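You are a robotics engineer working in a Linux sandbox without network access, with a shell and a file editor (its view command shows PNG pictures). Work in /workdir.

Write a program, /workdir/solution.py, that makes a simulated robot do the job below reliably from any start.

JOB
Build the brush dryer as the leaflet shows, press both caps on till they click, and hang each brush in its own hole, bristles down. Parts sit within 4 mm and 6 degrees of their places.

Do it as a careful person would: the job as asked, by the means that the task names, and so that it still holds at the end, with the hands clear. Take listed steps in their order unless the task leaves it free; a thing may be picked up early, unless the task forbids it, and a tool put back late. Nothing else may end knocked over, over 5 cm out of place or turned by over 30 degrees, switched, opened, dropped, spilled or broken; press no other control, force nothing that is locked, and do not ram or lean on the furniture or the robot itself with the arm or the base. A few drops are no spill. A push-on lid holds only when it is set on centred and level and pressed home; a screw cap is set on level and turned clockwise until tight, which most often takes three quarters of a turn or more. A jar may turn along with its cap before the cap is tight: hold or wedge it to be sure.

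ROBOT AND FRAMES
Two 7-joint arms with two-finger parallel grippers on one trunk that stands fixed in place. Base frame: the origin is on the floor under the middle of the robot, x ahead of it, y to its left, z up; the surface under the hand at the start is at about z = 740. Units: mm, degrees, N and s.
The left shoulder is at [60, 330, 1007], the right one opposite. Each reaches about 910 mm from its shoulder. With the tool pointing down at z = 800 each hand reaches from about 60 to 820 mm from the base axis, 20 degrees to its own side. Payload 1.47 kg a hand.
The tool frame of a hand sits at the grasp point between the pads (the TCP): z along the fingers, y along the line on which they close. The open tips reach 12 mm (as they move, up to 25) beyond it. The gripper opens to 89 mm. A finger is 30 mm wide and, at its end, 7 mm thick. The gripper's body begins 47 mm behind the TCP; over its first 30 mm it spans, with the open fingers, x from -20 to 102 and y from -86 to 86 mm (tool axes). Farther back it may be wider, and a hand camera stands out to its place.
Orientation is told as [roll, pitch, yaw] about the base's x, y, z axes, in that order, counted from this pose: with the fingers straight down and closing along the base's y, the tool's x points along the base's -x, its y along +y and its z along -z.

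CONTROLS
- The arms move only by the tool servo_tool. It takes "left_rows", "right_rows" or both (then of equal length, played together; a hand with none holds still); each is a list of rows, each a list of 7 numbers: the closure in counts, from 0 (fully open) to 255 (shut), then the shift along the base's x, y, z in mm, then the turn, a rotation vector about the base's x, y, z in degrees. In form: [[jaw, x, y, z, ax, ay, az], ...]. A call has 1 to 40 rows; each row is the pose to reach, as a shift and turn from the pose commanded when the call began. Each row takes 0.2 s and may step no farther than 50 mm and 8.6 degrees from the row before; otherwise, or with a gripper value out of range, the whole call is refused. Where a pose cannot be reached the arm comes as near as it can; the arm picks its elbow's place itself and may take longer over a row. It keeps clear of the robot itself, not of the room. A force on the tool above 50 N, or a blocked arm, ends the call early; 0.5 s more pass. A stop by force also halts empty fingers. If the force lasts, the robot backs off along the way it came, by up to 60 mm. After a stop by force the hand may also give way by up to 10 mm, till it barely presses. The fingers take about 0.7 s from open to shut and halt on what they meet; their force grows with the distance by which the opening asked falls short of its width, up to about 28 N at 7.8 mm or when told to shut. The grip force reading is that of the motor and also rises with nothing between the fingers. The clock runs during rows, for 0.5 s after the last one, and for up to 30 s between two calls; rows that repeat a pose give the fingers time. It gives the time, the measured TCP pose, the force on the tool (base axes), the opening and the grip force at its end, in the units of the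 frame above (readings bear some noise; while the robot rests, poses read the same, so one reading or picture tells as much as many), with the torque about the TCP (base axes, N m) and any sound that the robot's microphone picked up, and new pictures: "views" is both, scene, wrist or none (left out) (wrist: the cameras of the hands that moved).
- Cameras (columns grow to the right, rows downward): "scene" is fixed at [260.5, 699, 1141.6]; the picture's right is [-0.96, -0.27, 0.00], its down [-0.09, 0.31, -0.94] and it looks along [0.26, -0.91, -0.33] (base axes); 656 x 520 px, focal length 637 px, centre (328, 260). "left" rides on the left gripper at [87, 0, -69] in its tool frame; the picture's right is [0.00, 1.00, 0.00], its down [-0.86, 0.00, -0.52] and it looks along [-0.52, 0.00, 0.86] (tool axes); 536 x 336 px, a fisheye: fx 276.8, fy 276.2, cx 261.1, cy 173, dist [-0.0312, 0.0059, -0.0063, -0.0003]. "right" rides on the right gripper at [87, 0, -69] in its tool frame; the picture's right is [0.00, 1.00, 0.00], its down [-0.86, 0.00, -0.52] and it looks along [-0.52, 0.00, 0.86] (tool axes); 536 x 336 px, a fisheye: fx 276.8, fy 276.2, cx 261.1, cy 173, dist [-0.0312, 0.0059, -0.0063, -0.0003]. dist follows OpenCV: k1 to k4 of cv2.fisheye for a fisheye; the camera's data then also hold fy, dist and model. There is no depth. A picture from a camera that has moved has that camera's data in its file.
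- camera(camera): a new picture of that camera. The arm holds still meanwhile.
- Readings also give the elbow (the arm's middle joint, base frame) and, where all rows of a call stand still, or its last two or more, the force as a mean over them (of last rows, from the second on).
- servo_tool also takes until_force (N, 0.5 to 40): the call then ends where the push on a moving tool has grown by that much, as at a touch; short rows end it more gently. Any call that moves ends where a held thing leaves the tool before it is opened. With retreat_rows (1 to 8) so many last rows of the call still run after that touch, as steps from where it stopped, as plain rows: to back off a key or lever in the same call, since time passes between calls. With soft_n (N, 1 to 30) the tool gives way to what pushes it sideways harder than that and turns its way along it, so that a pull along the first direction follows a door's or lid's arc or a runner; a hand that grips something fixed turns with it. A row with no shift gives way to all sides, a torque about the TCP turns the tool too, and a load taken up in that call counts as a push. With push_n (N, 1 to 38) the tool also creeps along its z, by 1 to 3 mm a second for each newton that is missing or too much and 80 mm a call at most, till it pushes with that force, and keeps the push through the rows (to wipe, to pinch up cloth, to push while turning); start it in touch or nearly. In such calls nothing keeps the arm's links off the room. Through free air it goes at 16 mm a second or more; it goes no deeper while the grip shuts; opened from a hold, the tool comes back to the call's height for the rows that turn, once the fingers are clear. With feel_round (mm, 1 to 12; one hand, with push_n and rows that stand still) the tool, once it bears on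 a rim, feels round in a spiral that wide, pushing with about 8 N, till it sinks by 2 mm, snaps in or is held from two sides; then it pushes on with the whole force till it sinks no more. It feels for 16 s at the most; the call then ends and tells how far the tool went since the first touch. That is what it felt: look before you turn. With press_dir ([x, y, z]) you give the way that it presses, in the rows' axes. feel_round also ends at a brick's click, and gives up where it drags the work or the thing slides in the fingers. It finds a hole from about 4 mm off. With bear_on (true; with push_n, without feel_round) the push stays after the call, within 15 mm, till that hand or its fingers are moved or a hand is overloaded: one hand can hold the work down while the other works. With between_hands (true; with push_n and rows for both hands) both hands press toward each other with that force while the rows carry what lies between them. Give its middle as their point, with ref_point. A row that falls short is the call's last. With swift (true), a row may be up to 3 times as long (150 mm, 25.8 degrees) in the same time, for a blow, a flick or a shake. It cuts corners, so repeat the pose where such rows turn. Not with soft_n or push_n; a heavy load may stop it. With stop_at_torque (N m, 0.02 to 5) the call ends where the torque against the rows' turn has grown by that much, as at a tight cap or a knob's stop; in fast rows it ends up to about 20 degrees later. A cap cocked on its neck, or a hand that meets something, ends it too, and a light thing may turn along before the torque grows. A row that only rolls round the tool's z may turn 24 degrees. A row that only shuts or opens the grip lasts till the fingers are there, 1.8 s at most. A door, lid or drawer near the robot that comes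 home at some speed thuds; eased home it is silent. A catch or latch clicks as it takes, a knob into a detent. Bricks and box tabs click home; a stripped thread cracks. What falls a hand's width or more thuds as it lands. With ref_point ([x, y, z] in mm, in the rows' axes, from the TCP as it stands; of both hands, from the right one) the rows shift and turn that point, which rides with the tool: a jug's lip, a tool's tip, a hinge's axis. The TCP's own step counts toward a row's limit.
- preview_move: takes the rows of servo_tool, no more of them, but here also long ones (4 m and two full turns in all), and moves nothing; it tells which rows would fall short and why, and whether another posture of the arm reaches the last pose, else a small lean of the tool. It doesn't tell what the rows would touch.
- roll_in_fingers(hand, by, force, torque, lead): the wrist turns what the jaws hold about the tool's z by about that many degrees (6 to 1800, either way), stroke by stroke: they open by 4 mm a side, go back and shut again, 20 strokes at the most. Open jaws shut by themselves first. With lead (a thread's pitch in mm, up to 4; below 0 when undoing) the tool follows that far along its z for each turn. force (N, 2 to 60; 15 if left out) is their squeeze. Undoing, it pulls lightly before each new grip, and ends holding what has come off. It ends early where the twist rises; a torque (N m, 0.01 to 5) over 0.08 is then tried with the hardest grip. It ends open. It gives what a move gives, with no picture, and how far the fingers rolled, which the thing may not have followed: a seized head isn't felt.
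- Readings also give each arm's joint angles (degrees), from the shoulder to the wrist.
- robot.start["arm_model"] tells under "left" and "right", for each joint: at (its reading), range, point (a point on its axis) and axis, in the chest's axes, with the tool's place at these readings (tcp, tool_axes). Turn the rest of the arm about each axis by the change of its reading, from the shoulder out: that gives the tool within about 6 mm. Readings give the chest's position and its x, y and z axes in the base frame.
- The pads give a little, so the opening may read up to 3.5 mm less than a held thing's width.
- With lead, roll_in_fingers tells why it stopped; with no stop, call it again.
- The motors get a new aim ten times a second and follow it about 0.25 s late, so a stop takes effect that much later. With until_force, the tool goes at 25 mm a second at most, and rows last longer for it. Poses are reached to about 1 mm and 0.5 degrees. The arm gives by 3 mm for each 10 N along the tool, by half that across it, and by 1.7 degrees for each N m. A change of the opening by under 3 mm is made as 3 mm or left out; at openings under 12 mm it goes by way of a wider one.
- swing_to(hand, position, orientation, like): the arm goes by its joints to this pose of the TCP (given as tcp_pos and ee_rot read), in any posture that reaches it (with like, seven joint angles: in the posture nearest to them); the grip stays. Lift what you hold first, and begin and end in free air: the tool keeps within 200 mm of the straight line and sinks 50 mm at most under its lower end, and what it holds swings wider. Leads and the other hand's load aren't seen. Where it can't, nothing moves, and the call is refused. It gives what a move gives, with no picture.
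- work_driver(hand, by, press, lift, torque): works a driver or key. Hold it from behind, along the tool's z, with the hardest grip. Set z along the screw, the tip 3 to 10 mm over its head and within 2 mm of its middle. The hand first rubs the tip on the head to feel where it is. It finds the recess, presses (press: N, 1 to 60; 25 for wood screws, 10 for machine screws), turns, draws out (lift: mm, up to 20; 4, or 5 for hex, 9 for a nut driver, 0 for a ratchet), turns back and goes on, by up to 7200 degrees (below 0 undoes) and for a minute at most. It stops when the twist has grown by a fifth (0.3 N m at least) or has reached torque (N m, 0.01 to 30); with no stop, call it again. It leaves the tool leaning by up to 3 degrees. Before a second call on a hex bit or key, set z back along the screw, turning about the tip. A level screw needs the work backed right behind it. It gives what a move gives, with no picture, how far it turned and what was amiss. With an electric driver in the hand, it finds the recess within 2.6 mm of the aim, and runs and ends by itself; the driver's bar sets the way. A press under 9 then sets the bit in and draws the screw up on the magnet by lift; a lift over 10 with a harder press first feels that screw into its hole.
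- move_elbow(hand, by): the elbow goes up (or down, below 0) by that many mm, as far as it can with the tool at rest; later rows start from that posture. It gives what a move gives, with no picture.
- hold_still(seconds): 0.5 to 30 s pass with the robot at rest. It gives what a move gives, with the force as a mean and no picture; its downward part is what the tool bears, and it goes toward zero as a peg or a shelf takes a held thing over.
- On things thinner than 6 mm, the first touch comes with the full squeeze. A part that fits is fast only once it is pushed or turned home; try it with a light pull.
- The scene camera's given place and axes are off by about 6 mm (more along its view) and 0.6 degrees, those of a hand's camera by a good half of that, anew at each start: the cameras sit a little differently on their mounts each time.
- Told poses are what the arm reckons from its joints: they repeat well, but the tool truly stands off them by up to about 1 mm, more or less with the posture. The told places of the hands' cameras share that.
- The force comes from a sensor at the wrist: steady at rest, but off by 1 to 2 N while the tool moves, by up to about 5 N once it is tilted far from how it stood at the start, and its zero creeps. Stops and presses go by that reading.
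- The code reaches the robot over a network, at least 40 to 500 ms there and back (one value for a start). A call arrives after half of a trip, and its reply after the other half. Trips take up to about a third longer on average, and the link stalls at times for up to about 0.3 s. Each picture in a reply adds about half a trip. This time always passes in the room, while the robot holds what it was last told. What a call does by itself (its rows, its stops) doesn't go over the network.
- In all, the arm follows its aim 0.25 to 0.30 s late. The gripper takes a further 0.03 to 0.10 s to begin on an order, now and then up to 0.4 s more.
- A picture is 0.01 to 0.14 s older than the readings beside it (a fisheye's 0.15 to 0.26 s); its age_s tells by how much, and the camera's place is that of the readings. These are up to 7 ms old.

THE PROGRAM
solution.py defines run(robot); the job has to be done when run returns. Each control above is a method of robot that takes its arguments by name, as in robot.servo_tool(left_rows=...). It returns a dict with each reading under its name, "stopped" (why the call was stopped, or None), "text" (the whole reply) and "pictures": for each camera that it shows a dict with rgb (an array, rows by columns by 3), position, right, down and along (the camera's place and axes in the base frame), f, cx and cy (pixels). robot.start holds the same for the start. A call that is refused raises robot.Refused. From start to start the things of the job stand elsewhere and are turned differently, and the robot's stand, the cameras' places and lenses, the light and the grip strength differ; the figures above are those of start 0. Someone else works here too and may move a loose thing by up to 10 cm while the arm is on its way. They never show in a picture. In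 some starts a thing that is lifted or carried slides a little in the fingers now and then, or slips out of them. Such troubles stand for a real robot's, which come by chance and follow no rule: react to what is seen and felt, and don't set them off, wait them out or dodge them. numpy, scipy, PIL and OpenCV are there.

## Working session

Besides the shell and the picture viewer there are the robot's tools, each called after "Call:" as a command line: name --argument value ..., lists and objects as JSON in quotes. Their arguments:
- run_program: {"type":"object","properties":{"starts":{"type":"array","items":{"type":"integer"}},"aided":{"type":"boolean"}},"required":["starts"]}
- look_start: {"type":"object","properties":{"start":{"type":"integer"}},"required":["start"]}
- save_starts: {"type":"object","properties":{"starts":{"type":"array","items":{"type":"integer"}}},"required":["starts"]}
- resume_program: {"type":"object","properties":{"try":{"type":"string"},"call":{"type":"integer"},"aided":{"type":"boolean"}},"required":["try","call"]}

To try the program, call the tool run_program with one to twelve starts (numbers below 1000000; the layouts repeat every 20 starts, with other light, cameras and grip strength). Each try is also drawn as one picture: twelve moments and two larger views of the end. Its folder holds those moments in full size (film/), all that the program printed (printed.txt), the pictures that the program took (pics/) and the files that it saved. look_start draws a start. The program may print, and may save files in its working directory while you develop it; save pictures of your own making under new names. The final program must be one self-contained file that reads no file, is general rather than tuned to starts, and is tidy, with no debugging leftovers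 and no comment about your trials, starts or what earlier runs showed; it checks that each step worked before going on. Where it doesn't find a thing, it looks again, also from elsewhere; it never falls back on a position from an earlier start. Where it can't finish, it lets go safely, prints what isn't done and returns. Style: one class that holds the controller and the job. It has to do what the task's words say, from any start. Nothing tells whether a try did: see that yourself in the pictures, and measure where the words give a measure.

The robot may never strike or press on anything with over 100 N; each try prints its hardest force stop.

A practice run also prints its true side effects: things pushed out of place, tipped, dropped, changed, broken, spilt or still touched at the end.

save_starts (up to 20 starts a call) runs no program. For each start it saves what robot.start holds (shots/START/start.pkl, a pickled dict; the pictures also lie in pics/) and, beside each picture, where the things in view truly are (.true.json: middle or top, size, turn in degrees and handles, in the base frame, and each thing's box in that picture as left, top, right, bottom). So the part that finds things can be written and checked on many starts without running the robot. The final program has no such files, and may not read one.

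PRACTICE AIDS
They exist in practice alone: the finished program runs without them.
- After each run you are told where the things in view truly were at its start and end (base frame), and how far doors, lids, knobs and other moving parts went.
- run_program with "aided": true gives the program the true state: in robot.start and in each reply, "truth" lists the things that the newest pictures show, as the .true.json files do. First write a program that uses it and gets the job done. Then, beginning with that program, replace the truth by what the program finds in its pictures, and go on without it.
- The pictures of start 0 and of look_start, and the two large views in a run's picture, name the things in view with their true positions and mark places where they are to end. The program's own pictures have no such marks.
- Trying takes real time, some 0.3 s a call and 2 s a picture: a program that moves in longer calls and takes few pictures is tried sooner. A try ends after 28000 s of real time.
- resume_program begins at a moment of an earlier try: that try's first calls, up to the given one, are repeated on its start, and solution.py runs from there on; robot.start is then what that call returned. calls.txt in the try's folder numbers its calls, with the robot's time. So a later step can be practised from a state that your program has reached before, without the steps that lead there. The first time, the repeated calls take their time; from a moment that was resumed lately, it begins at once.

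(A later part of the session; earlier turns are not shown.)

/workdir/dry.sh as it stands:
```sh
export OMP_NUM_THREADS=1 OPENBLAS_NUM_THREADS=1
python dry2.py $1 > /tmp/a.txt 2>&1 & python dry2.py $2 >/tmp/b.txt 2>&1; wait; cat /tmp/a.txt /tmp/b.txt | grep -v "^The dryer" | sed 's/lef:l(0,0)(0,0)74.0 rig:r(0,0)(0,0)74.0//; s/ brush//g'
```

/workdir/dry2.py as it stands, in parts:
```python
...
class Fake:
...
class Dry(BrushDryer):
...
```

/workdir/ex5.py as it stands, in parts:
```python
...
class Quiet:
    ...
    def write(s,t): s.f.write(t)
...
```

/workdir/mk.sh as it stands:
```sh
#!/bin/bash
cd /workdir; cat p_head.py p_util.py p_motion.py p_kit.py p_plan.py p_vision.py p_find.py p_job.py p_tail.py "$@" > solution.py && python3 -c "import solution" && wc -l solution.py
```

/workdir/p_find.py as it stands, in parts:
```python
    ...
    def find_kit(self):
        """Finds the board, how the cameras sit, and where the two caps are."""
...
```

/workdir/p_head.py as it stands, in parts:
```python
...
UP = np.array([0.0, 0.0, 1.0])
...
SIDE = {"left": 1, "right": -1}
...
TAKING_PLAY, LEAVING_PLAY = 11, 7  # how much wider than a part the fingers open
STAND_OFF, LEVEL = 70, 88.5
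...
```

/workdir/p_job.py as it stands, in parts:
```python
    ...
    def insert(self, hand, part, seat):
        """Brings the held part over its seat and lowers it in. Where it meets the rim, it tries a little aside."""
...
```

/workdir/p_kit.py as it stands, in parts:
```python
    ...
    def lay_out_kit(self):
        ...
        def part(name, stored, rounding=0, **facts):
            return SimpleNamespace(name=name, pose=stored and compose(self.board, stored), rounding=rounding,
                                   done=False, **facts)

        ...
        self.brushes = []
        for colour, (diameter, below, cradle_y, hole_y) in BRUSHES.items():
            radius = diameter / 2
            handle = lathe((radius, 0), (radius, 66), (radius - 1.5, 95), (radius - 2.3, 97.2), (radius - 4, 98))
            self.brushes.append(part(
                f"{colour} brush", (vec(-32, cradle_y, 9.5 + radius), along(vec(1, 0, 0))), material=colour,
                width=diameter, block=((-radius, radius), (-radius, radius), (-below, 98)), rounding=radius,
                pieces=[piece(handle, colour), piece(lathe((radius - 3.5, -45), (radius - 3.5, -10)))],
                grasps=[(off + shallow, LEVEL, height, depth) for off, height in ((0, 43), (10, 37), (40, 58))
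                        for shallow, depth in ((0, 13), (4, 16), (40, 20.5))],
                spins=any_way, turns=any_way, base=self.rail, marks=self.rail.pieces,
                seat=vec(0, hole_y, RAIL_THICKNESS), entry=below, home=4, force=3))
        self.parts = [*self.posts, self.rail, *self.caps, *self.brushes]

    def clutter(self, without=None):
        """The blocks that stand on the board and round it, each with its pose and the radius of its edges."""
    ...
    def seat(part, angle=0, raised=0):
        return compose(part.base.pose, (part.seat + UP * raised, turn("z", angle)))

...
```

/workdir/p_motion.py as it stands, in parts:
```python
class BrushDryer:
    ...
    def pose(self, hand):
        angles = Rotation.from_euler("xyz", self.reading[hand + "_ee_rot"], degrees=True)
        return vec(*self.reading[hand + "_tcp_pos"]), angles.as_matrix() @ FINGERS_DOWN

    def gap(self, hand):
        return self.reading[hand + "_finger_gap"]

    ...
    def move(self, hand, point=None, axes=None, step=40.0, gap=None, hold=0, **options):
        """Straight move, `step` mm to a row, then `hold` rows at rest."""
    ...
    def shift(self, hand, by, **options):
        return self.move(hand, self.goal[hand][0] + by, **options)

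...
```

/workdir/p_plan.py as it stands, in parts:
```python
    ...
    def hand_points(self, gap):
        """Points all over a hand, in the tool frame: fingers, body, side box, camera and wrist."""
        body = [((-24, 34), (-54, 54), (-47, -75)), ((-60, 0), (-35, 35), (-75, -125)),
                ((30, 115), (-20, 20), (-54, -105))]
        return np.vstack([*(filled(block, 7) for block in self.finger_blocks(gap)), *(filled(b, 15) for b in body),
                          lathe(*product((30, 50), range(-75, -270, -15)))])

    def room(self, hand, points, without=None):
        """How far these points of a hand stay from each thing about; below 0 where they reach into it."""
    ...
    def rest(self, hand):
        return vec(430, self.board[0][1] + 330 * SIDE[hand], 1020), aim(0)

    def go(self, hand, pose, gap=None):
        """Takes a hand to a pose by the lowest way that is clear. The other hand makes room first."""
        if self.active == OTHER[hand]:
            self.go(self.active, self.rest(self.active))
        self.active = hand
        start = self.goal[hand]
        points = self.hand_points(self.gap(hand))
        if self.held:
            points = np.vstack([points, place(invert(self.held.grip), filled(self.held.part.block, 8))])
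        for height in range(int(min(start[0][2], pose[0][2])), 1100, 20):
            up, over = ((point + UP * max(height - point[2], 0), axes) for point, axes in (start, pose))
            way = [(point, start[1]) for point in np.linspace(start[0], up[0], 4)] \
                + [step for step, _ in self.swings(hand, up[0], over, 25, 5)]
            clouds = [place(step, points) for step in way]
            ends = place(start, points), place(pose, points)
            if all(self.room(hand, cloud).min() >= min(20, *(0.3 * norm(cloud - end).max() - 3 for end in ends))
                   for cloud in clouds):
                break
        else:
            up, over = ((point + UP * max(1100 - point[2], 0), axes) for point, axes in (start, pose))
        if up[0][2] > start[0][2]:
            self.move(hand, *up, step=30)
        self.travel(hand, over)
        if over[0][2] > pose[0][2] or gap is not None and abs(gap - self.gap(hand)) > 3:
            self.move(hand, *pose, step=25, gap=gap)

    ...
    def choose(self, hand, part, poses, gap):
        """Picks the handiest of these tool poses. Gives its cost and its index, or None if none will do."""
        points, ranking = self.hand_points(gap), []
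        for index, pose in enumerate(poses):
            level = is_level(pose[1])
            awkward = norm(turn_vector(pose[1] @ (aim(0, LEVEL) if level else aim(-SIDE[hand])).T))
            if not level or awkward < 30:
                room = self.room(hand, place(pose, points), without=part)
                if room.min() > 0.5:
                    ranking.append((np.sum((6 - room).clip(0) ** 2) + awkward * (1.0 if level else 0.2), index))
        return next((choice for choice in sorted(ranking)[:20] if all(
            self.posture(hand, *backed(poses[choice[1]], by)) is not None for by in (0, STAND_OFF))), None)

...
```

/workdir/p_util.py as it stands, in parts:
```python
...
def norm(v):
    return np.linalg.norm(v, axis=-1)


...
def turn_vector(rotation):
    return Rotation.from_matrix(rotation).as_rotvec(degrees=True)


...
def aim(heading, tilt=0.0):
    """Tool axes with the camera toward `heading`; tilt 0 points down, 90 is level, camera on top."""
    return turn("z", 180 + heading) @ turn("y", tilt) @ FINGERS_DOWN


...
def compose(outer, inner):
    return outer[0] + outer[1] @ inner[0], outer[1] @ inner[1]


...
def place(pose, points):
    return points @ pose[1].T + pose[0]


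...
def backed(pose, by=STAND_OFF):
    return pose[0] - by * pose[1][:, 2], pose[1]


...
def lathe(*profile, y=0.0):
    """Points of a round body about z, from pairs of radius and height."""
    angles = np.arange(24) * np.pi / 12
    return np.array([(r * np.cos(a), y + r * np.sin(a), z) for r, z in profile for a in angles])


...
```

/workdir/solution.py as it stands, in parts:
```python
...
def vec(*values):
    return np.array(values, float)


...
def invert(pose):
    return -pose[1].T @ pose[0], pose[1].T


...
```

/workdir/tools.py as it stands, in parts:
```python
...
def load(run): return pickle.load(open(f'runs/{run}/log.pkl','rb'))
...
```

```bash
cd /workdir && cat > /tmp/dbg.py <<'E'
import sys; sys.path.insert(0,'/workdir')
from dry2 import *
f=Fake(13); e=Dry(f); f.s=e; f.taking=None; e.out=[]; e.find_kit(); by=e.board[0][1]
print([round(t[3][1]-by) for t in f.tr if t[0]=='right'][:30])
for p in e.parts[:-1]: p.pose=e.seat(p)
y=e.brushes[-1]; C=e.clutter(y)
for height in (43,37):
  for roll in (0,5,10,15,20):
    for sg in (1,-1):
        P=compose(y.pose,backed((UP*height,aim(sg*roll,LEVEL)),16))
        if P[1][1,2]<0: continue
        r=e.room('right',place(P,e.hand_points(24)),y); k=np.argsort(r)[:4]; print(height,roll,[(int(i),round(float(r[i]),1)) for i in k])
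for i,c in enumerate(C): print(i,np.array(c[1]).ravel(),(c[0][0]-e.board[0]).round())
E
python /tmp/dbg.py | cut -c1-150
```

```text
[-496, -485, -473, -460, -447, -436, -436, -436, -435, -434, -432, -430, -430, -420, -410, -397, -381, -364, -345, -344, -343, -342, -340, -339, -338,
43 5 [(26, -6.5), (28, -1.4), (25, -0.4), (0, 4.3)]
43 10 [(26, -3.7), (25, -0.0), (28, 0.5), (4, 3.5)]
43 15 [(26, 0.1), (4, 2.0), (25, 2.9), (0, 3.2)]
43 20 [(4, 0.7), (0, 3.4), (26, 3.5), (12, 7.7)]
37 5 [(26, -1.0), (22, 4.2), (12, 4.2), (0, 4.3)]
37 10 [(26, -1.0), (4, 3.5), (0, 3.7), (12, 4.2)]
37 15 [(26, 0.1), (4, 2.0), (12, 3.2), (0, 3.2)]
37 20 [(4, 0.7), (12, 1.7), (0, 3.4), (26, 3.5)]
0 [  14   99 -141  141    0   12] [0. 0. 0.]
1 [ 175  500 -250  250   -8   70] [0. 0. 0.]
2 [ 215  500 -250  250   70  270] [0. 0. 0.]
3 [-600  600 -900 -500   -8  900] [0. 0. 0.]
4 [-140  140 -280  280  -40    0] [0. 0. 0.]
5 [-600  600 -900  900 -900   -8] [0. 0. 0.]
6 [ 40  70 103 133   0  26] [0. 0. 0.]
7 [-118  -90   71   99    0   12] [0. 0. 0.]
8 [-54 -21  80  90   0  10] [0. 0. 0.]
9 [  40   70 -103 -133    0   26] [0. 0. 0.]
10 [-118  -90  -71  -99    0   12] [0. 0. 0.]
11 [-54 -21 -80 -90   0  10] [0. 0. 0.]
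12 [ -21.  -13. -223. -191.    0.   31.] [0. 0. 0.]
13 [  40.   47. -223. -191.    0.   31.] [0. 0. 0.]
14 [-21. -13. 236. 266.   0.  29.] [0. 0. 0.]
15 [ 40.  47. 236. 266.   0.  29.] [0. 0. 0.]
16 [-21. -13. 153. 181.   0.  27.] [0. 0. 0.]
17 [ 40.  47. 153. 181.   0.  27.] [0. 0. 0.]
18 [ -21.  -13. -262. -236.    0.   25.] [0. 0. 0.]
19 [  40.   47. -262. -236.    0.   25.] [0. 0. 0.]
20 [-21. -13. 197. 221.   0.  23.] [0. 0. 0.]
21 [ 40.  47. 197. 221.   0.  23.] [0. 0. 0.]
22 [ -21.  -13. -176. -154.    0.   21.] [0. 0. 0.]
23 [  40.   47. -176. -154.    0.   21.] [0. 0. 0.]
24 [ -8   8  -8   8   0 109] [ 55. 118.   6.]
25 [ -8   8  -8   8   0 109] [  55. -118.    6.]
26 [ -15   15 -132  132    0   14] [55.  0. 90.]
27 [-9  9 -9  9  0 17] [ 55. 118. 104.]
28 [-9  9 -9  9  0 17] [  55. -118.  104.]
29 [-11.5  11.5 -11.5  11.5 -70.   98. ] [ 55.  88. 104.]
30 [-10.5  10.5 -10.5  10.5 -64.   98. ] [ 55.  52. 104.]
31 [ -9.5   9.5  -9.5   9.5 -66.   98. ] [ 55.  18. 104.]
32 [ -8.5   8.5  -8.5   8.5 -61.   98. ] [ 55. -18. 104.]
33 [ -7.5   7.5  -7.5   7.5 -62.   98. ] [ 55. -52. 104.]
```

```bash
cd /workdir && python - <<'E'
s=open('p_plan.py').read()
s=s.replace('lathe(*product((30, 50), range(-75, -270, -15)))','lathe((42, -90), (46, -105), *product((25, 50), range(-120, -270, -15)))')
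s=s.replace('''            awkward = norm(turn_vector(pose[1] @ (aim(0, LEVEL) if level else aim(-SIDE[hand])).T))
''','''            usual = aim(4 * SIDE[hand], LEVEL) if level else aim(-SIDE[hand])
            awkward = norm(turn_vector(pose[1] @ usual.T))
''').replace('awkward * (1.0 if level else 0.2)','awkward * (awkward / 10 if level else 0.2)')
open('p_plan.py','w').write(s)
s=open('p_kit.py').read()
s=s.replace('((0, 13), (4, 16), (40, 20.5))','((0, 13), (4, 16), (20, 18), (60, 20.5))').replace('((0, 43), (10, 37), (40, 58))','((0, 43), (5, 37), (40, 58))')
open('p_kit.py','w').write(s)
E
./mk.sh; bash dry.sh "0 7" "5 13"
```

```text
945 solution.py
0 [518. -55.] elbow y -287 (left post) dq 4 (teal) margin 4 j7 (yellow) clear 6 (right cap) top 1007 (teal) calls 420 pics 62 cpu 13
    rai:r(90,0)(90,0)20/0 lef:l(0,0)(0,0)29/0 rig:r(-25,0)(0,0)29/0 pin:r(0,5)(-5,88)43/13 bla:l(0,2)(10,88)43/16 tea:l(0,20)(10,88)43/18 red:r(0,2)(5,88)43/16 pur:l(0,2)(5,88)43/16 yel:r(0,20)(0,88)43/18
7 [418.  95.] elbow y -482 (start) dq 7 (red) margin 8 j7 (black) clear 7 (rail) top 1010 (teal) calls 417 pics 62 cpu 13
    rai:l(-90,0)(-90,0)20/0 lef:l(0,0)(0,0)29/0 rig:r(0,0)(0,0)29/0 pin:r(0,5)(-5,88)43/13 bla:l(0,2)(10,88)43/16 tea:l(0,20)(10,88)43/18 red:r(0,2)(5,88)43/16 pur:l(0,2)(5,88)43/16 yel:r(0,20)(0,88)43/18
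5 [ 618. -105.] elbow y -239 (yellow) dq 8 (left cap) margin 3 j7 (yellow) clear 8 (rail) top 988 (teal) calls 443 pics 62 cpu 14
    rai:r(90,0)(90,0)20/0 lef:l(0,0)(0,0)29/0 rig:r(0,0)(0,0)29/0 pin:r(0,5)(-5,88)43/13 bla:l(0,2)(10,88)43/16 tea:l(0,20)(10,88)43/18 red:r(0,2)(5,88)43/16 pur:l(0,2)(5,88)43/16 yel:r(0,20)(0,88)43/18
13 [518.  95.] elbow y -496 (start) dq 4 (left cap) margin 9 j7 (black) clear 8 (rail) top 990 (teal) calls 418 pics 62 cpu 13
    rai:l(-90,0)(-90,0)20/0 lef:l(0,0)(0,0)29/0 rig:r(0,0)(0,0)29/0 pin:r(0,5)(-5,88)43/13 bla:l(0,2)(10,88)43/16 tea:l(0,20)(10,88)43/18 red:r(0,2)(5,88)43/16 pur:l(0,2)(5,88)43/16 yel:r(0,20)(0,88)43/18
```

```bash
cd /workdir && sed -i 's/(20, 18), (60, 20.5)/(40, 18), (70, 20.5)/' p_kit.py && cat > dev.py <<'E'

import pickle, traceback, inspect, time
np.set_printoptions(linewidth=200,suppress=True,precision=1)
class Dev(BrushDryer):
    def __init__(s,robot):
        s.log=[]; s.f=open('full.txt','w'); s.n=0; s.part=None; s.truth=None; s.pk={}
        super().__init__(robot)
    def dbg(s,*a): print(f'[{s.n} {s.reading["time"]}]',*a,file=s.f,flush=True)
    def say(s,*a): print(*a); s.dbg(*a)
    def call(s,c,**k):
        r=super().call(c,**k); s.n+=1
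        ex=[l for l in r.get('text','').split('\n') if l and not l.startswith(('time','left_','right_','chest','left joints','right joints')) and 'as much as was asked' not in l]
        if ex and c!='camera': s.dbg('     >>',' | '.join(ex)[:300])
        if c=='camera':
            st=[f.function for f in inspect.stack()[1:8] if f.function not in('look','view_from','views_from','call','<genexpr>')]
            s.truth=r.get('truth')
            s.log.append(dict(tag=st[0],part=s.part and s.part.name,cam=k['camera'],pic=r['pictures'][k['camera']],n=s.n,read={k:v for k,v in s.reading.items() if k not in('pictures','arm_model','truth')},truth=s.truth,
                state=dict(board=s.board,mount={c:m.copy() for c,m in s.mount.items()},foot=s.foot.pose if s.parts else None,poses=[p.pose for p in s.parts],grip=s.held and s.held.grip)))
        return r
    def err(s,part,pose):
        key={'post':'square post','cap':'post cap','rail':'brush rail','foot':'dryer foot'}.get(part.name.split()[-1],part.name.split()[0])
        c=[t for t in s.truth or [] if key in t['name']]
        if not c: return '-'
        mid=place(pose,vec(0,0,13) if part is s.foot else np.mean(part.block,1)); t=min(c,key=lambda t:norm(vec(*t['centre'])-mid))
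        return f"{mid-vec(*t['centre'])} tilt {t['tilt']}"
    def fit(s,*a,**k):
        r=super().fit(*a,**k); s.share=round(float(r[1]),2); s.last=r[0]; return r
    def match(s,part,views,guess,*a):
        r=super().match(part,views,guess,*a)
        if len(views)==1: s.dbg('match',part.name,round(float(r[1]),2),'moved',r[0][0]-guess[0],'err',s.err(part,r[0]),'in seat',compose(invert(s.seat(part)),r[0])[0] if r[0][0][2]>750 and norm(r[0][0]-s.seat(part)[0])<30 else '')
        s.ms=getattr(s,'ms',[])+[round(float(r[1]),2)]
        return r
    def examine(s,part,g):
        s.ms=[]; r=super().examine(part,g); s.dbg('examine',part.name,r,s.ms,r and (part.pose[0]-s.board[0],part.pose[1][:,2],s.err(part,part.pose))); return r
    def fit_board(s,v,**k):
        r=super().fit_board(v,**k); s.dbg('board',r,s.share,s.board[0],turn_vector(s.board[1]),s.mount); return r
    def measure_base(s,h,p):
        o=p.base.pose[0]; super().measure_base(h,p); s.dbg('base',p.name,h,s.share,'moved',p.base.pose[0]-o,'err',s.err(p.base,p.base.pose),'rel',p.base.pose[0]-s.board[0],turn_vector(p.base.pose[1]))
    def measure_grip(s,h):
        o=invert(s.held.grip); super().measure_grip(h); n=invert(s.held.grip); p=s.held.part; g=UP*o[1].T.dot(-o[0])[2]
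        s.dbg('grip',p.name,s.share,'slid',place(n,g)-place(o,g),'turn',turn_vector(n[1]@o[1].T),'err',s.err(p,compose(s.pose(h),n)))
    def lower(s,h,t,by):
        r=super().lower(h,t,by); s.dbg('lower',round(r,1),'F',s.reading[h+'_contact_force'],'off goal',s.pose(h)[0]-s.goal[h][0]); s.pk[s.held.part.name]=s.pk.get(s.held.part.name,0)+1; return r
    def plan(s,p):
        r=super().plan(p); s.dbg('plan',p.name,r[0],r[1][0],r[2]); return r
    def attach(s,p,**k):
        s.part=p; s.dbg('=====',p.name); return super().attach(p,**k)
    def let_go(s):
        s.dbg('TROUBLE',traceback.format_exc().splitlines()[-1]); super().let_go()
def run(robot):
    s=globals().get('Exp',Dev)(robot)
    try: s.run()
    except Exception: s.say(traceback.format_exc()[-900:])
    finally:
        print('t',s.reading['time'],'calls',s.n,'pecks',{k:v for k,v in s.pk.items() if v>1}); pickle.dump(s.log,open('log.pkl','wb'))
E
./mk.sh; bash dry.sh "0" "13"; ./mk.sh dev.py
```

```text
945 solution.py
0 [518. -55.] elbow y -287 (left post) dq 4 (teal) margin 4 j7 (yellow) clear 6 (right cap) top 1006 (teal) calls 420 pics 62 cpu 12
    rai:r(90,0)(90,0)20/0 lef:l(0,0)(0,0)29/0 rig:r(-25,0)(0,0)29/0 pin:r(0,5)(-5,88)43/13 bla:l(0,2)(10,88)43/16 tea:l(0,20)(10,88)43/16 red:r(0,2)(5,88)43/16 pur:l(0,2)(5,88)43/16 yel:r(0,20)(0,88)43/16
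13 [518.  95.] elbow y -496 (start) dq 4 (left cap) margin 9 j7 (black) clear 8 (rail) top 990 (teal) calls 418 pics 62 cpu 12
    rai:l(-90,0)(-90,0)20/0 lef:l(0,0)(0,0)29/0 rig:r(0,0)(0,0)29/0 pin:r(0,5)(-5,88)43/13 bla:l(0,2)(10,88)43/16 tea:l(0,20)(10,88)43/16 red:r(0,2)(5,88)43/16 pur:l(0,2)(5,88)43/16 yel:r(0,20)(0,88)43/16
1000 solution.py
```

Call:
run_program --starts '[0,2]' --aided true

```text
start 0: the program ran to its end; ended at 567 s after 425 calls; force stops 0; side effects: none; picture: runs/023_start0/film.png
truly, at the start (base frame, mm): brush rail middle [480.0, -55.0, 765.0], turned -90.0 degrees; square post middle [414.0, 30.0, 802.0], turned -90.0 degrees; square post middle [414.0, -140.0, 802.0], turned -90.0 degrees; pink blush brush middle [500.0, -262.0, 769.0], turned -90.0 degrees; black buffing brush middle [503.0, 196.0, 768.0], turned -90.0 degrees; teal contour brush middle [502.0, 112.0, 767.0], turned -90.0 degrees; red concealer brush middle [505.0, -304.0, 766.0], turned -90.0 degrees; purple blending brush middle [504.0, 154.0, 765.0], turned -90.0 degrees; yellow liner brush middle [508.0, -220.0, 764.0], turned -90.0 degrees; post cap middle [395.0, 151.0, 756.0], turned 178.0 degrees; post cap middle [421.0, -187.0, 756.0], turned -95.0 degrees; green work board middle [518.0, -55.0, 756.0], turned -90.0 degrees; dryer foot middle [573.0, -55.0, 761.0], turned -90.0 degrees
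truly, at the end (base frame, mm): brush rail middle [573.0, -54.0, 845.0], turned -90.0 degrees; square post middle [573.0, 63.0, 808.0], turned -90.0 degrees; square post middle [574.0, -173.0, 808.0], turned -90.0 degrees; pink blush brush middle [573.0, 33.0, 866.0], turned -97.0 degrees; black buffing brush middle [572.0, -2.0, 869.0], turned -88.0 degrees; teal contour brush middle [573.0, -37.0, 868.0], turned -69.0 degrees; red concealer brush middle [573.0, -72.0, 870.0], turned -96.0 degrees; purple blending brush middle [573.0, -107.0, 870.0], turned -96.0 degrees; yellow liner brush middle [573.0, -142.0, 873.0], turned -122.0 degrees; post cap middle [573.0, 63.0, 861.0], turned -179.0 degrees; post cap middle [574.0, -173.0, 861.0], turned -72.0 degrees; green work board middle [518.0, -55.0, 756.0], turned -90.0 degrees; dryer foot middle [573.0, -55.0, 761.0], turned -90.0 degrees
The dryer is built and all brushes hang in it.
t 566.6 calls 425 pecks {}

start 2: the program ran to its end; ended at 677 s after 447 calls; force stops 0; side effects: none; picture: runs/023_start2/film.png
truly, at the start (base frame, mm): brush rail middle [530.0, 45.0, 765.0], turned -90.0 degrees; square post middle [464.0, 130.0, 802.0], turned -90.0 degrees; square post middle [464.0, -40.0, 802.0], turned -90.0 degrees; pink blush brush middle [550.0, -162.0, 769.0], turned -90.0 degrees; black buffing brush middle [553.0, 296.0, 768.0], turned -90.0 degrees; teal contour brush middle [552.0, 212.0, 767.0], turned -90.0 degrees; red concealer brush middle [555.0, -204.0, 766.0], turned -90.0 degrees; purple blending brush middle [554.0, 254.0, 765.0], turned -90.0 degrees; yellow liner brush middle [558.0, -120.0, 764.0], turned -90.0 degrees; post cap middle [404.0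, -124.0, 749.0], turned -84.0 degrees; post cap middle [409.0, 244.0, 749.0], turned 92.0 degrees; green work board middle [568.0, 45.0, 756.0], turned -90.0 degrees; dryer foot middle [623.0, 45.0, 761.0], turned -90.0 degrees; dryer leaflet middle [858.0, 36.0, 873.0], turned -95.0 degrees
truly, at the end (base frame, mm): brush rail middle [624.0, 45.0, 845.0], turned -90.0 degrees; square post middle [624.0, 163.0, 808.0], turned -90.0 degrees; square post middle [624.0, -73.0, 808.0], turned -90.0 degrees; pink blush brush middle [624.0, 133.0, 866.0], turned 158.0 degrees; black buffing brush middle [624.0, 97.0, 869.0], turned -42.0 degrees; teal contour brush middle [624.0, 62.0, 868.0], turned 12.0 degrees; red concealer brush middle [624.0, 27.0, 870.0], turned 150.0 degrees; purple blending brush middle [624.0, -8.0, 870.0], turned 54.0 degrees; yellow liner brush middle [625.0, -43.0, 873.0], turned -117.0 degrees; post cap middle [624.0, -73.0, 861.0], turned -82.0 degrees; post cap middle [624.0, 163.0, 861.0], turned -30.0 degrees
The dryer is built and all brushes hang in it.
t 677.0 calls 447 pecks {}
```

```bash
cd /workdir && cut -c1-210 runs/023_start2/full.txt
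```

```text
[47 63.3] board True 0.91 [567.8  45.5 747.9] [0. 0. 0.] {'left': array([ 2. ,  0.4,  1.7, -0.3, -0.2, -0.1]), 'right': array([ 2.4,  0.2,  5.7, -0.2,  0. ,  0.1]), 'scene': array([0., 0., 0., 0., 0., 0.])}
[47 63.3] ===== left post
[47 63.3] plan left post left [ 0.  0. 74.] 0
[55 77.2] base left post left 1.0 moved [-0.1  0.2  0. ] err [-0.3  0.8 -0. ] tilt 0 rel [54.9  0.3  0. ] [-0.  0. -0.]
[59 82.1] match left post 0.95 moved [ 0.9  0.  -0. ] err [0.7 0.5 0.4] tilt 0 in seat 
[67 94.0] grip left post 0.82 slid [-0.6 -0.1 -1. ] turn [ 0.1 -0.3 -0. ] err [0.5 0.7 1.1] tilt 0
[69 98.5] lower 1.0 F [0.3, 0.1, 0.0] off goal [ 0.6 -0.3 -0. ]
[75 105.7] match left post 0.9 moved [ 0.7 -0.2 -1.1] err [0.5 0.9 1.3] tilt 0 in seat [ 0.1 -0.1  0.8]
[75 105.7] ===== right post
[75 105.7] plan right post right [ 0.  0. 74.] 0
[82 115.9] base right post right 0.88 moved [ 0.3 -0.8 -0. ] err [ 0.1 -0.  -0. ] tilt 0 rel [55.2 -0.5  0. ] [-0.   0.   0.2]
[86 120.8] match right post 0.87 moved [ 0.6 -0.4 -0. ] err [0.5 0.  0.4] tilt 0 in seat 
[94 133.5] grip right post 0.77 slid [-0.4  0.2 -0.2] turn [ 0.1 -0.2 -0. ] err [ 0.5 -1.   0.6] tilt 0
[96 138.1] lower 0.4 F [-0.1, -0.3, 0.4] off goal [-0.2  0.3 -0. ]
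[102 145.8] match right post 0.86 moved [ 0.8 -0.6 -0.9] err [ 0.6 -1.2  0.9] tilt 0 in seat [ 0.5 -0.5  0.5]
[102 145.8] ===== rail
[102 145.8] plan rail left [ 0.  0. 20.] 0
[109 155.8] base rail left 0.86 moved [-0.6  0.9 -0. ] err [-0.5  0.9 -0.1] tilt 0 rel [54.7  0.4 -0. ] [-0.   0.   0.2]
[113 161.8] match rail 0.99 moved [0.2 0.7 0.1] err [0.  1.2 0. ] tilt 0 in seat 
[121 173.1] grip rail 0.77 slid [ 0.3  0.  -0.2] turn [-0.  -0.  -0.1] err [0.3 0.9 0. ] tilt 0
[123 178.1] lower 0.5 F [0.2, -0.3, 0.1] off goal [ 0.3 -0.5 -0. ]
[129 185.3] match rail 0.98 moved [-0.  -0.4 -0.9] err [-0.2  0.3  0.8] tilt 0 in seat [ 0.3 -0.6  0.9]
[129 185.3] ===== left cap
[141 204.4] examine left cap True [0.45, 0.45, -0.1, 0.27, 0.19, 0.26, 0.3, 0.04, 0.26, 0.88, 0.43, 0.14, 0.3, 0.19, 0.13] (array([-150.6,  198.5,    1.7]), array([-1., -0., -0.]), '[-0.3 -0.1  0.6] tilt 90')
[141 204.4] plan left cap left [-18.   0.  17.] 5
[146 210.9] base left cap left 0.88 moved [ 0.1  0.1 -0. ] err [-0.1  0.5  0.8] tilt 0 rel [55.  -0.1 90.9] [-0.1 -0.1  0.3]
[151 218.9] match left cap 0.69 moved [ 0.1  0.1 -0. ] err [-0.2 -0.   0.6] tilt 90 in seat 
[163 240.5] grip left cap 0.96 slid [-2.  -0.1  1.1] turn [0. 0. 0.] err [ 0.2  0.5 -2. ] tilt 0
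[165 244.7] lower -1.2 F [-0.4, 0.7, 1.3] off goal [ 1.7 -0.6 -0. ]
[171 251.8] match left cap 0.67 moved [ 0.5 -0.   0.2] err [ 0.8  0.6 -0.8] tilt 0 in seat [ 0.5  0.1 -0.4]
[183 274.1]      >> heard: snap
[188 279.2] match left cap 0.9 moved [-0.4 -0.3 -0.8] err [-0.6  0.3 -0.6] tilt 0 in seat [ 0.1 -0.2 -1.2]
[188 279.2] ===== right cap
[203 300.7] examine right cap True [0.73, 0.73, -0.06, 0.07, 0.19, 0.15, 0.19, 0.28, 0.37, 0.41, 0.38, 0.32, 0.44, 0.38, 0.23] (array([-163. , -169. ,   -7.8]), array([-0.,  0.,  1.]), '[ 0.8  0.6 -0.4] tilt 0'
[203 300.7] plan right cap right [ 0.  0. 29.] 0
[208 307.1] base right cap right 0.88 moved [ 0.7 -1.1 -0. ] err [ 0.5 -0.6  0.8] tilt 0 rel [55.7 -1.2 90.8] [-0.1 -0.1  0.3]
[213 312.9] match right cap 0.84 moved [ 0.1 -0.4 -0. ] err [ 1.   0.1 -0.4] tilt 0 in seat 
[222 325.8] grip right cap 0.89 slid [-0.  -0.1 -0.9] turn [ 0. -0. -0.] err [ 1.  -0.4  1.2] tilt 0
[224 329.8] lower 1.1 F [0.0, -0.3, 0.7] off goal [ 0.9  0.7 -0. ]
[230 337.0] match right cap 0.94 moved [-0.2  0.1 -1.2] err [ 0.9 -0.3  1. ] tilt 0 in seat [-0.3  0.3  0.9]
[236 348.9]      >> heard: snap
[241 353.9] match right cap 0.93 moved [-0.2  0.7 -0.9] err [ 0.7 -0.5  1.1] tilt 0 in seat [-0.5  1.   0. ]
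[241 353.9] ===== pink brush
[241 353.9] plan pink brush right [-12.9   1.1  43.3] 0
[245 358.2] base pink brush right 0.68 moved [-0.1  0.5  0. ] err [ 0.5 -0.1  0.8] tilt 0 rel [55.6 -0.6 90.9] [-0.1 -0.1  0.2]
[250 363.8] match pink brush 0.91 moved [ 0.3 -1.3  0. ] err [ 0.2 -0.7 -0. ] tilt 90 in seat 
[262 381.4] grip pink brush 0.85 slid [-0.5  0.2 -0.2] turn [-0.  -0.2 -0.1] err [ 1.2 -1.  -0. ] tilt 0
[264 389.3] lower -0.6 F [-1.0, -2.5, 3.0] off goal [ 0.9  0.2 -0. ]
[270 396.5] match pink brush 0.84 moved [ 1.  -0.4 -1. ] err [ 2.1 -1.2 -0.2] tilt 0 in seat [ 0.7 -0.6 -0.9]
[270 396.5] ===== black brush
[270 396.5] plan black brush left [-16.    0.   43.4] 10
[279 410.8] base black brush left 0.78 moved [-1.3  0.9  0. ] err [-0.9  0.9  0.8] tilt 0 rel [54.3  0.3 90.9] [-0.1 -0.1  0.2]
[284 418.1] match black brush 0.65 moved [-0.2 -0.5 -0. ] err [-0.4 -0.1 -0.1] tilt 90 in seat 
[296 437.7] grip black brush 0.86 slid [-0.8  0.1  0.2] turn [ 0.  -0.2  0. ] err [-0.2  0.5 -0.3] tilt 0
[298 445.1] lower -1.4 F [-0.1, 0.3, 1.3] off goal [ 0.2 -0.5 -0. ]
[304 452.3] match black brush 0.79 moved [ 1.7  0.1 -0.7] err [ 0.4  0.9 -0.7] tilt 0 in seat [ 1.3  0.5 -1.4]
[304 452.3] ===== teal brush
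[304 452.3] plan teal brush left [-15.    5.5  43.4] 30
[310 460.5] base teal brush left 0.62 moved [-0.1  0.   0. ] err [-1.   0.9  0.8] tilt 0 rel [54.2  0.3 90.9] [-0.1 -0.1  0.2]
[315 466.8] match teal brush 0.9 moved [-0.  -0.2 -0. ] err [-0.2  0.4 -0.1] tilt 90 in seat 
[328 486.9] grip teal brush 0.85 slid [-0.8  0.1 -0.4] turn [-0.  -0.1 -0. ] err [ 0.3  0.5 -1.1] tilt 0
[330 494.6] lower -1.3 F [-0.2, 0.1, 1.1] off goal [ 0.6  0.  -0. ]
[336 501.8] match teal brush 0.81 moved [ 1.7  0.5 -1.7] err [ 1.2  0.3 -1.1] tilt 0 in seat [ 1.2 -0.1 -1.9]
[336 501.8] ===== red brush
[336 501.8] plan red brush right [-16.    0.   43.4] 5
[345 515.6] base red brush right 0.51 moved [ 1.1 -0.9  0. ] err [ 0.2 -0.   0.8] tilt 0 rel [55.3 -0.5 90.9] [-0.1 -0.1  0.2]
[350 521.6] match red brush 0.85 moved [ 0.4 -1.   0. ] err [-0.2 -0.4 -0. ] tilt 90 in seat 
[363 540.4] grip red brush 0.89 slid [-0.4  0.3  0.2] turn [-0.  -0.5 -0.2] err [ 1.5 -0.4  0.3] tilt 0
[365 547.7] lower -0.9 F [-1.0, -3.0, 3.0] off goal [ 1.  -0.1 -0. ]
[371 554.9] match red brush 0.82 moved [ 0.8  0.3 -0.9] err [ 1.1 -0.7  0.5] tilt 0 in seat [ 0.7  0.8 -0.8]
[371 554.9] ===== purple brush
[371 554.9] plan purple brush left [-16.    0.   43.4] 5
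[381 569.6] base purple brush left 0.53 moved [-1.7  1.1  0. ] err [-1.5  1.1  0.9] tilt 0 rel [53.7  0.6 90.9] [-0.1 -0.1  0.4]
[386 577.5] match purple brush 0.93 moved [-0.6  0.1 -0. ] err [-0.8  0.6 -0.1] tilt 90 in seat 
[398 596.5] grip purple brush 0.93 slid [-0.3  0.1  0.2] turn [-0.  -0.3 -0. ] err [-0.   0.2 -1.1] tilt 0
[400 604.0] lower -2.0 F [0.0, 0.3, 0.8] off goal [ 0.9 -0.4 -0. ]
[406 611.1] match purple brush 0.8 moved [ 3.7 -2.   0.6] err [ 1.  -1.5  0.6] tilt 1 in seat [ 3.1 -2.2 -0.4]
[406 611.1] ===== yellow brush
[406 611.1] plan yellow brush right [-15.   -5.5  43.4] -15
[414 624.0] base yellow brush right 0.51 moved [ 3.6 -1.8 -0. ] err [4.1 0.3 0.8] tilt 1 rel [57.2 -1.2 90.9] [-0.1 -0.1  0.4]
[419 630.1] match yellow brush 0.88 moved [ 0.8 -0.7  0. ] err [ 0.2 -0.2 -0. ] tilt 90 in seat 
[433 653.2] grip yellow brush 0.94 slid [ 0.   0.3 -0.3] turn [-0.  -0.2 -0.3] err [ 0.6 -0.7  0.1] tilt 0
[435 660.1] lower -0.6 F [-0.5, -2.8, 3.8] off goal [ 0.9 -0.2 -0. ]
[441 667.2] match yellow brush 0.84 moved [-0.1  0.5 -0.9] err [1.3 0.1 0.8] tilt 0 in seat [ 0.5  0.2 -0.7]
```

View /workdir/runs/023_start2/film.png

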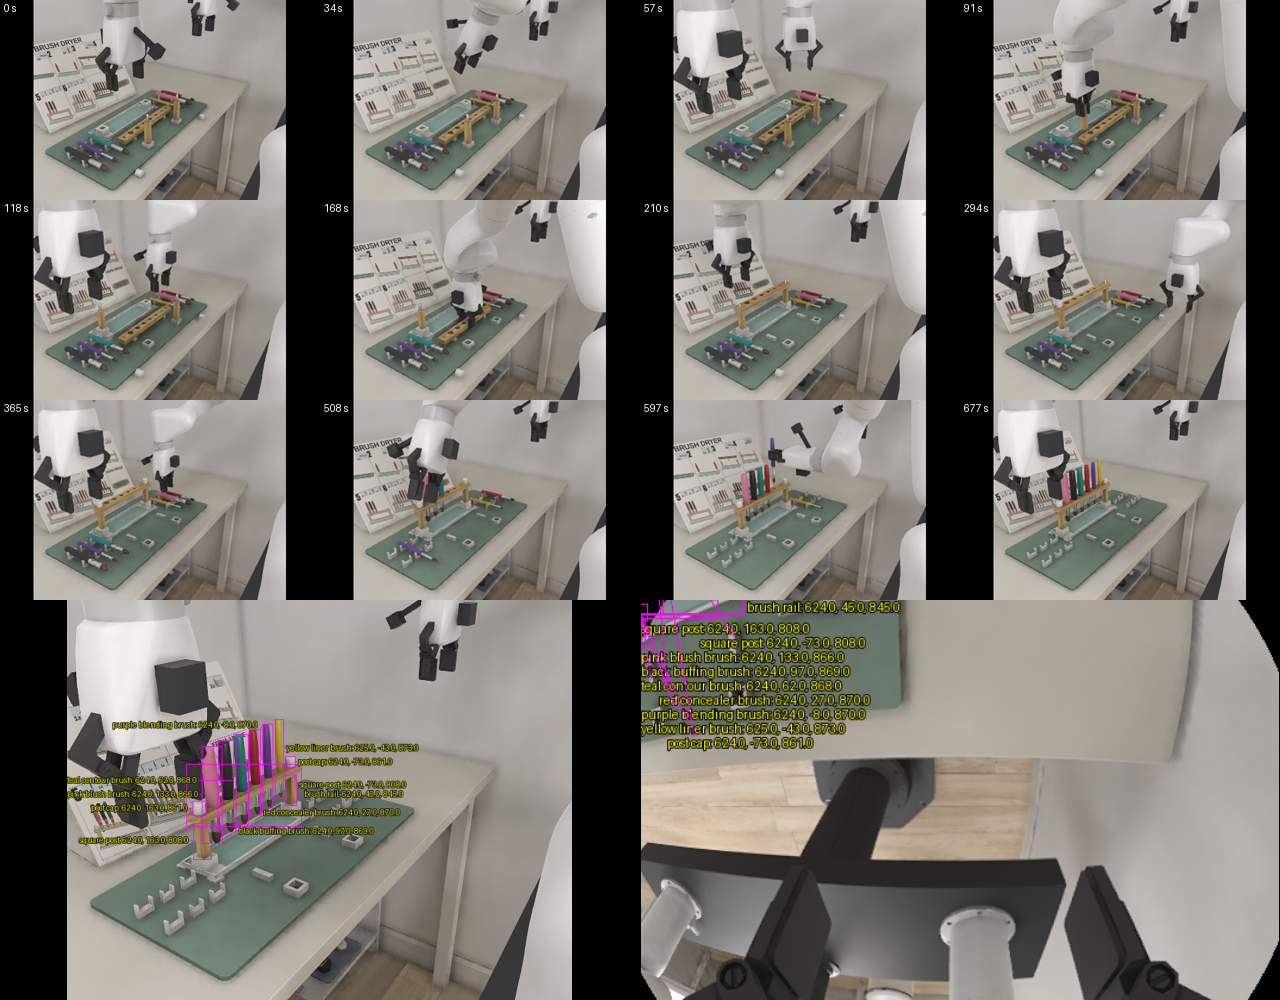

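```bash
cd /workdir && cp solution.py old/sol_023.py && cat > rat.py <<'E'
import sys,glob
from tools import load
for r in sys.argv[1:]:
    L=load(r); print(r)
    for e in L:
        if e['part'] and 'brush' in e['part'] and e['truth']:
            o=[f"{t['name'][:3]} {t['centre'][0]:.0f},{t['centre'][1]:.0f} y{t['yaw']:.0f} t{t['tilt']}" for t in e['truth'] if t['centre'][2]>840 and t['name'][:3] in('bru','pin','tea','red','pur')]
            print(e['n'],e['part'][:3],e['tag'][:9],*o,sep=' | ')
E
python rat.py 023_start2 | tail -16
```

```text
310 | tea | measure_b | bru 623,45 y-90 t0 | pin 623,133 y-98 t0
315 | tea | take | bru 623,45 y-90 t0 | pin 623,133 y-98 t0
328 | tea | measure_g | bru 623,45 y-90 t0 | pin 623,133 y-98 t0 | tea 621,63 y-70 t0
336 | tea | confirm | bru 623,45 y-90 t0 | pin 623,133 y-98 t0 | tea 622,63 y-70 t0
345 | red | measure_b | bru 623,45 y-90 t0 | pin 623,133 y-98 t0 | tea 622,63 y-70 t0
350 | red | take | bru 623,45 y-90 t0 | pin 623,133 y-98 t0 | tea 622,63 y-70 t0
363 | red | measure_g | bru 623,45 y-90 t0 | pin 623,133 y-98 t0 | tea 622,63 y-70 t0 | red 622,28 y-96 t0
371 | red | confirm | bru 623,45 y-90 t0 | pin 623,133 y-98 t0 | tea 623,63 y-69 t0 | red 623,29 y-96 t0
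381 | pur | measure_b | bru 623,45 y-90 t0 | pin 623,133 y-98 t0 | tea 623,63 y-69 t0 | red 623,29 y-96 t0
386 | pur | take | bru 623,45 y-90 t0 | pin 623,133 y-98 t0 | tea 623,63 y-69 t0 | red 623,29 y-96 t0
398 | pur | measure_g | bru 623,45 y-90 t0 | pin 623,133 y-98 t0 | tea 623,63 y-69 t0 | red 623,29 y-96 t0 | pur 622,-6 y-96 t0
406 | pur | confirm | bru 623,45 y-89 t0 | pin 621,132 y-77 t2 | tea 621,63 y-75 t5 | red 622,28 y-73 t3 | pur 624,-8 y-109 t1
414 | yel | measure_b | bru 621,44 y-90 t1 | pin 622,134 y-123 t6 | tea 620,61 y46 t4 | red 619,27 y-142 t5 | pur 620,-8 y97 t4
419 | yel | take | bru 623,45 y-90 t0 | pin 623,132 y145 t0 | tea 623,62 y122 t1 | red 622,27 y-167 t1 | pur 621,-8 y127 t2
433 | yel | measure_g | bru 624,45 y-90 t0 | pin 624,132 y158 t0 | tea 624,62 y12 t0 | red 624,27 y150 t0 | pur 624,-8 y54 t0
441 | yel | confirm | bru 624,45 y-90 t0 | pin 624,133 y158 t0 | tea 624,62 y12 t0 | red 624,27 y150 t0 | pur 624,-8 y54 t0
```

```bash
cd /workdir && sed -i 's/330 \* SIDE\[hand\], 1020)/330 * SIDE[hand], 1100)/' p_plan.py && sed -i 's/1100, 20):/1120, 20):/; s/max(1100 - point/max(1120 - point/' p_plan.py && cat > x1.py <<'E'
class Exp(Dev):
    def snap(s,cam,tag):
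        s.call('camera',camera=cam); s.log[-1]['tag']=tag; return s.truth
    def measure_grip(s,h):
        super().measure_grip(h)
        if s.part in s.brushes: s.snap('scene','before')
    def release(s,hand):
        if s.part not in s.brushes: return super().release(hand)
        s.shift(hand,1.2*UP,hold=1); s.call('hold_still',seconds=.5); s.snap(hand,'inserted'); s.snap('scene','held'); s.dbg('off goal',s.pose(hand)[0]-s.goal[hand][0])
        part=s.held.part
        part.pose,s.held=compose(s.pose(hand),invert(s.held.grip)),None
        s.move(hand,gap=s.gap(hand)+LEAVING_PLAY,hold=2)
        s.move(hand,*backed(s.goal[hand]),step=12); s.watch(part.name)
    def watch(s,tag):
        o=[]
        for k in range(2):
            s.call('hold_still',seconds=.5); o.append([(t['yaw'],t['tilt']) for t in s.snap('scene','after') if t['centre'][2]>840 and 'leaf' not in t['name']])
        if o[0]!=o[1]: s.say('RATTLE',tag); return True
    def build(s):
        super().build()
        for k in range(6):
            if not s.watch('end%d'%k): break
            s.call('hold_still',seconds=20)
E
./mk.sh dev.py x1.py
```

```text
1023 solution.py
```

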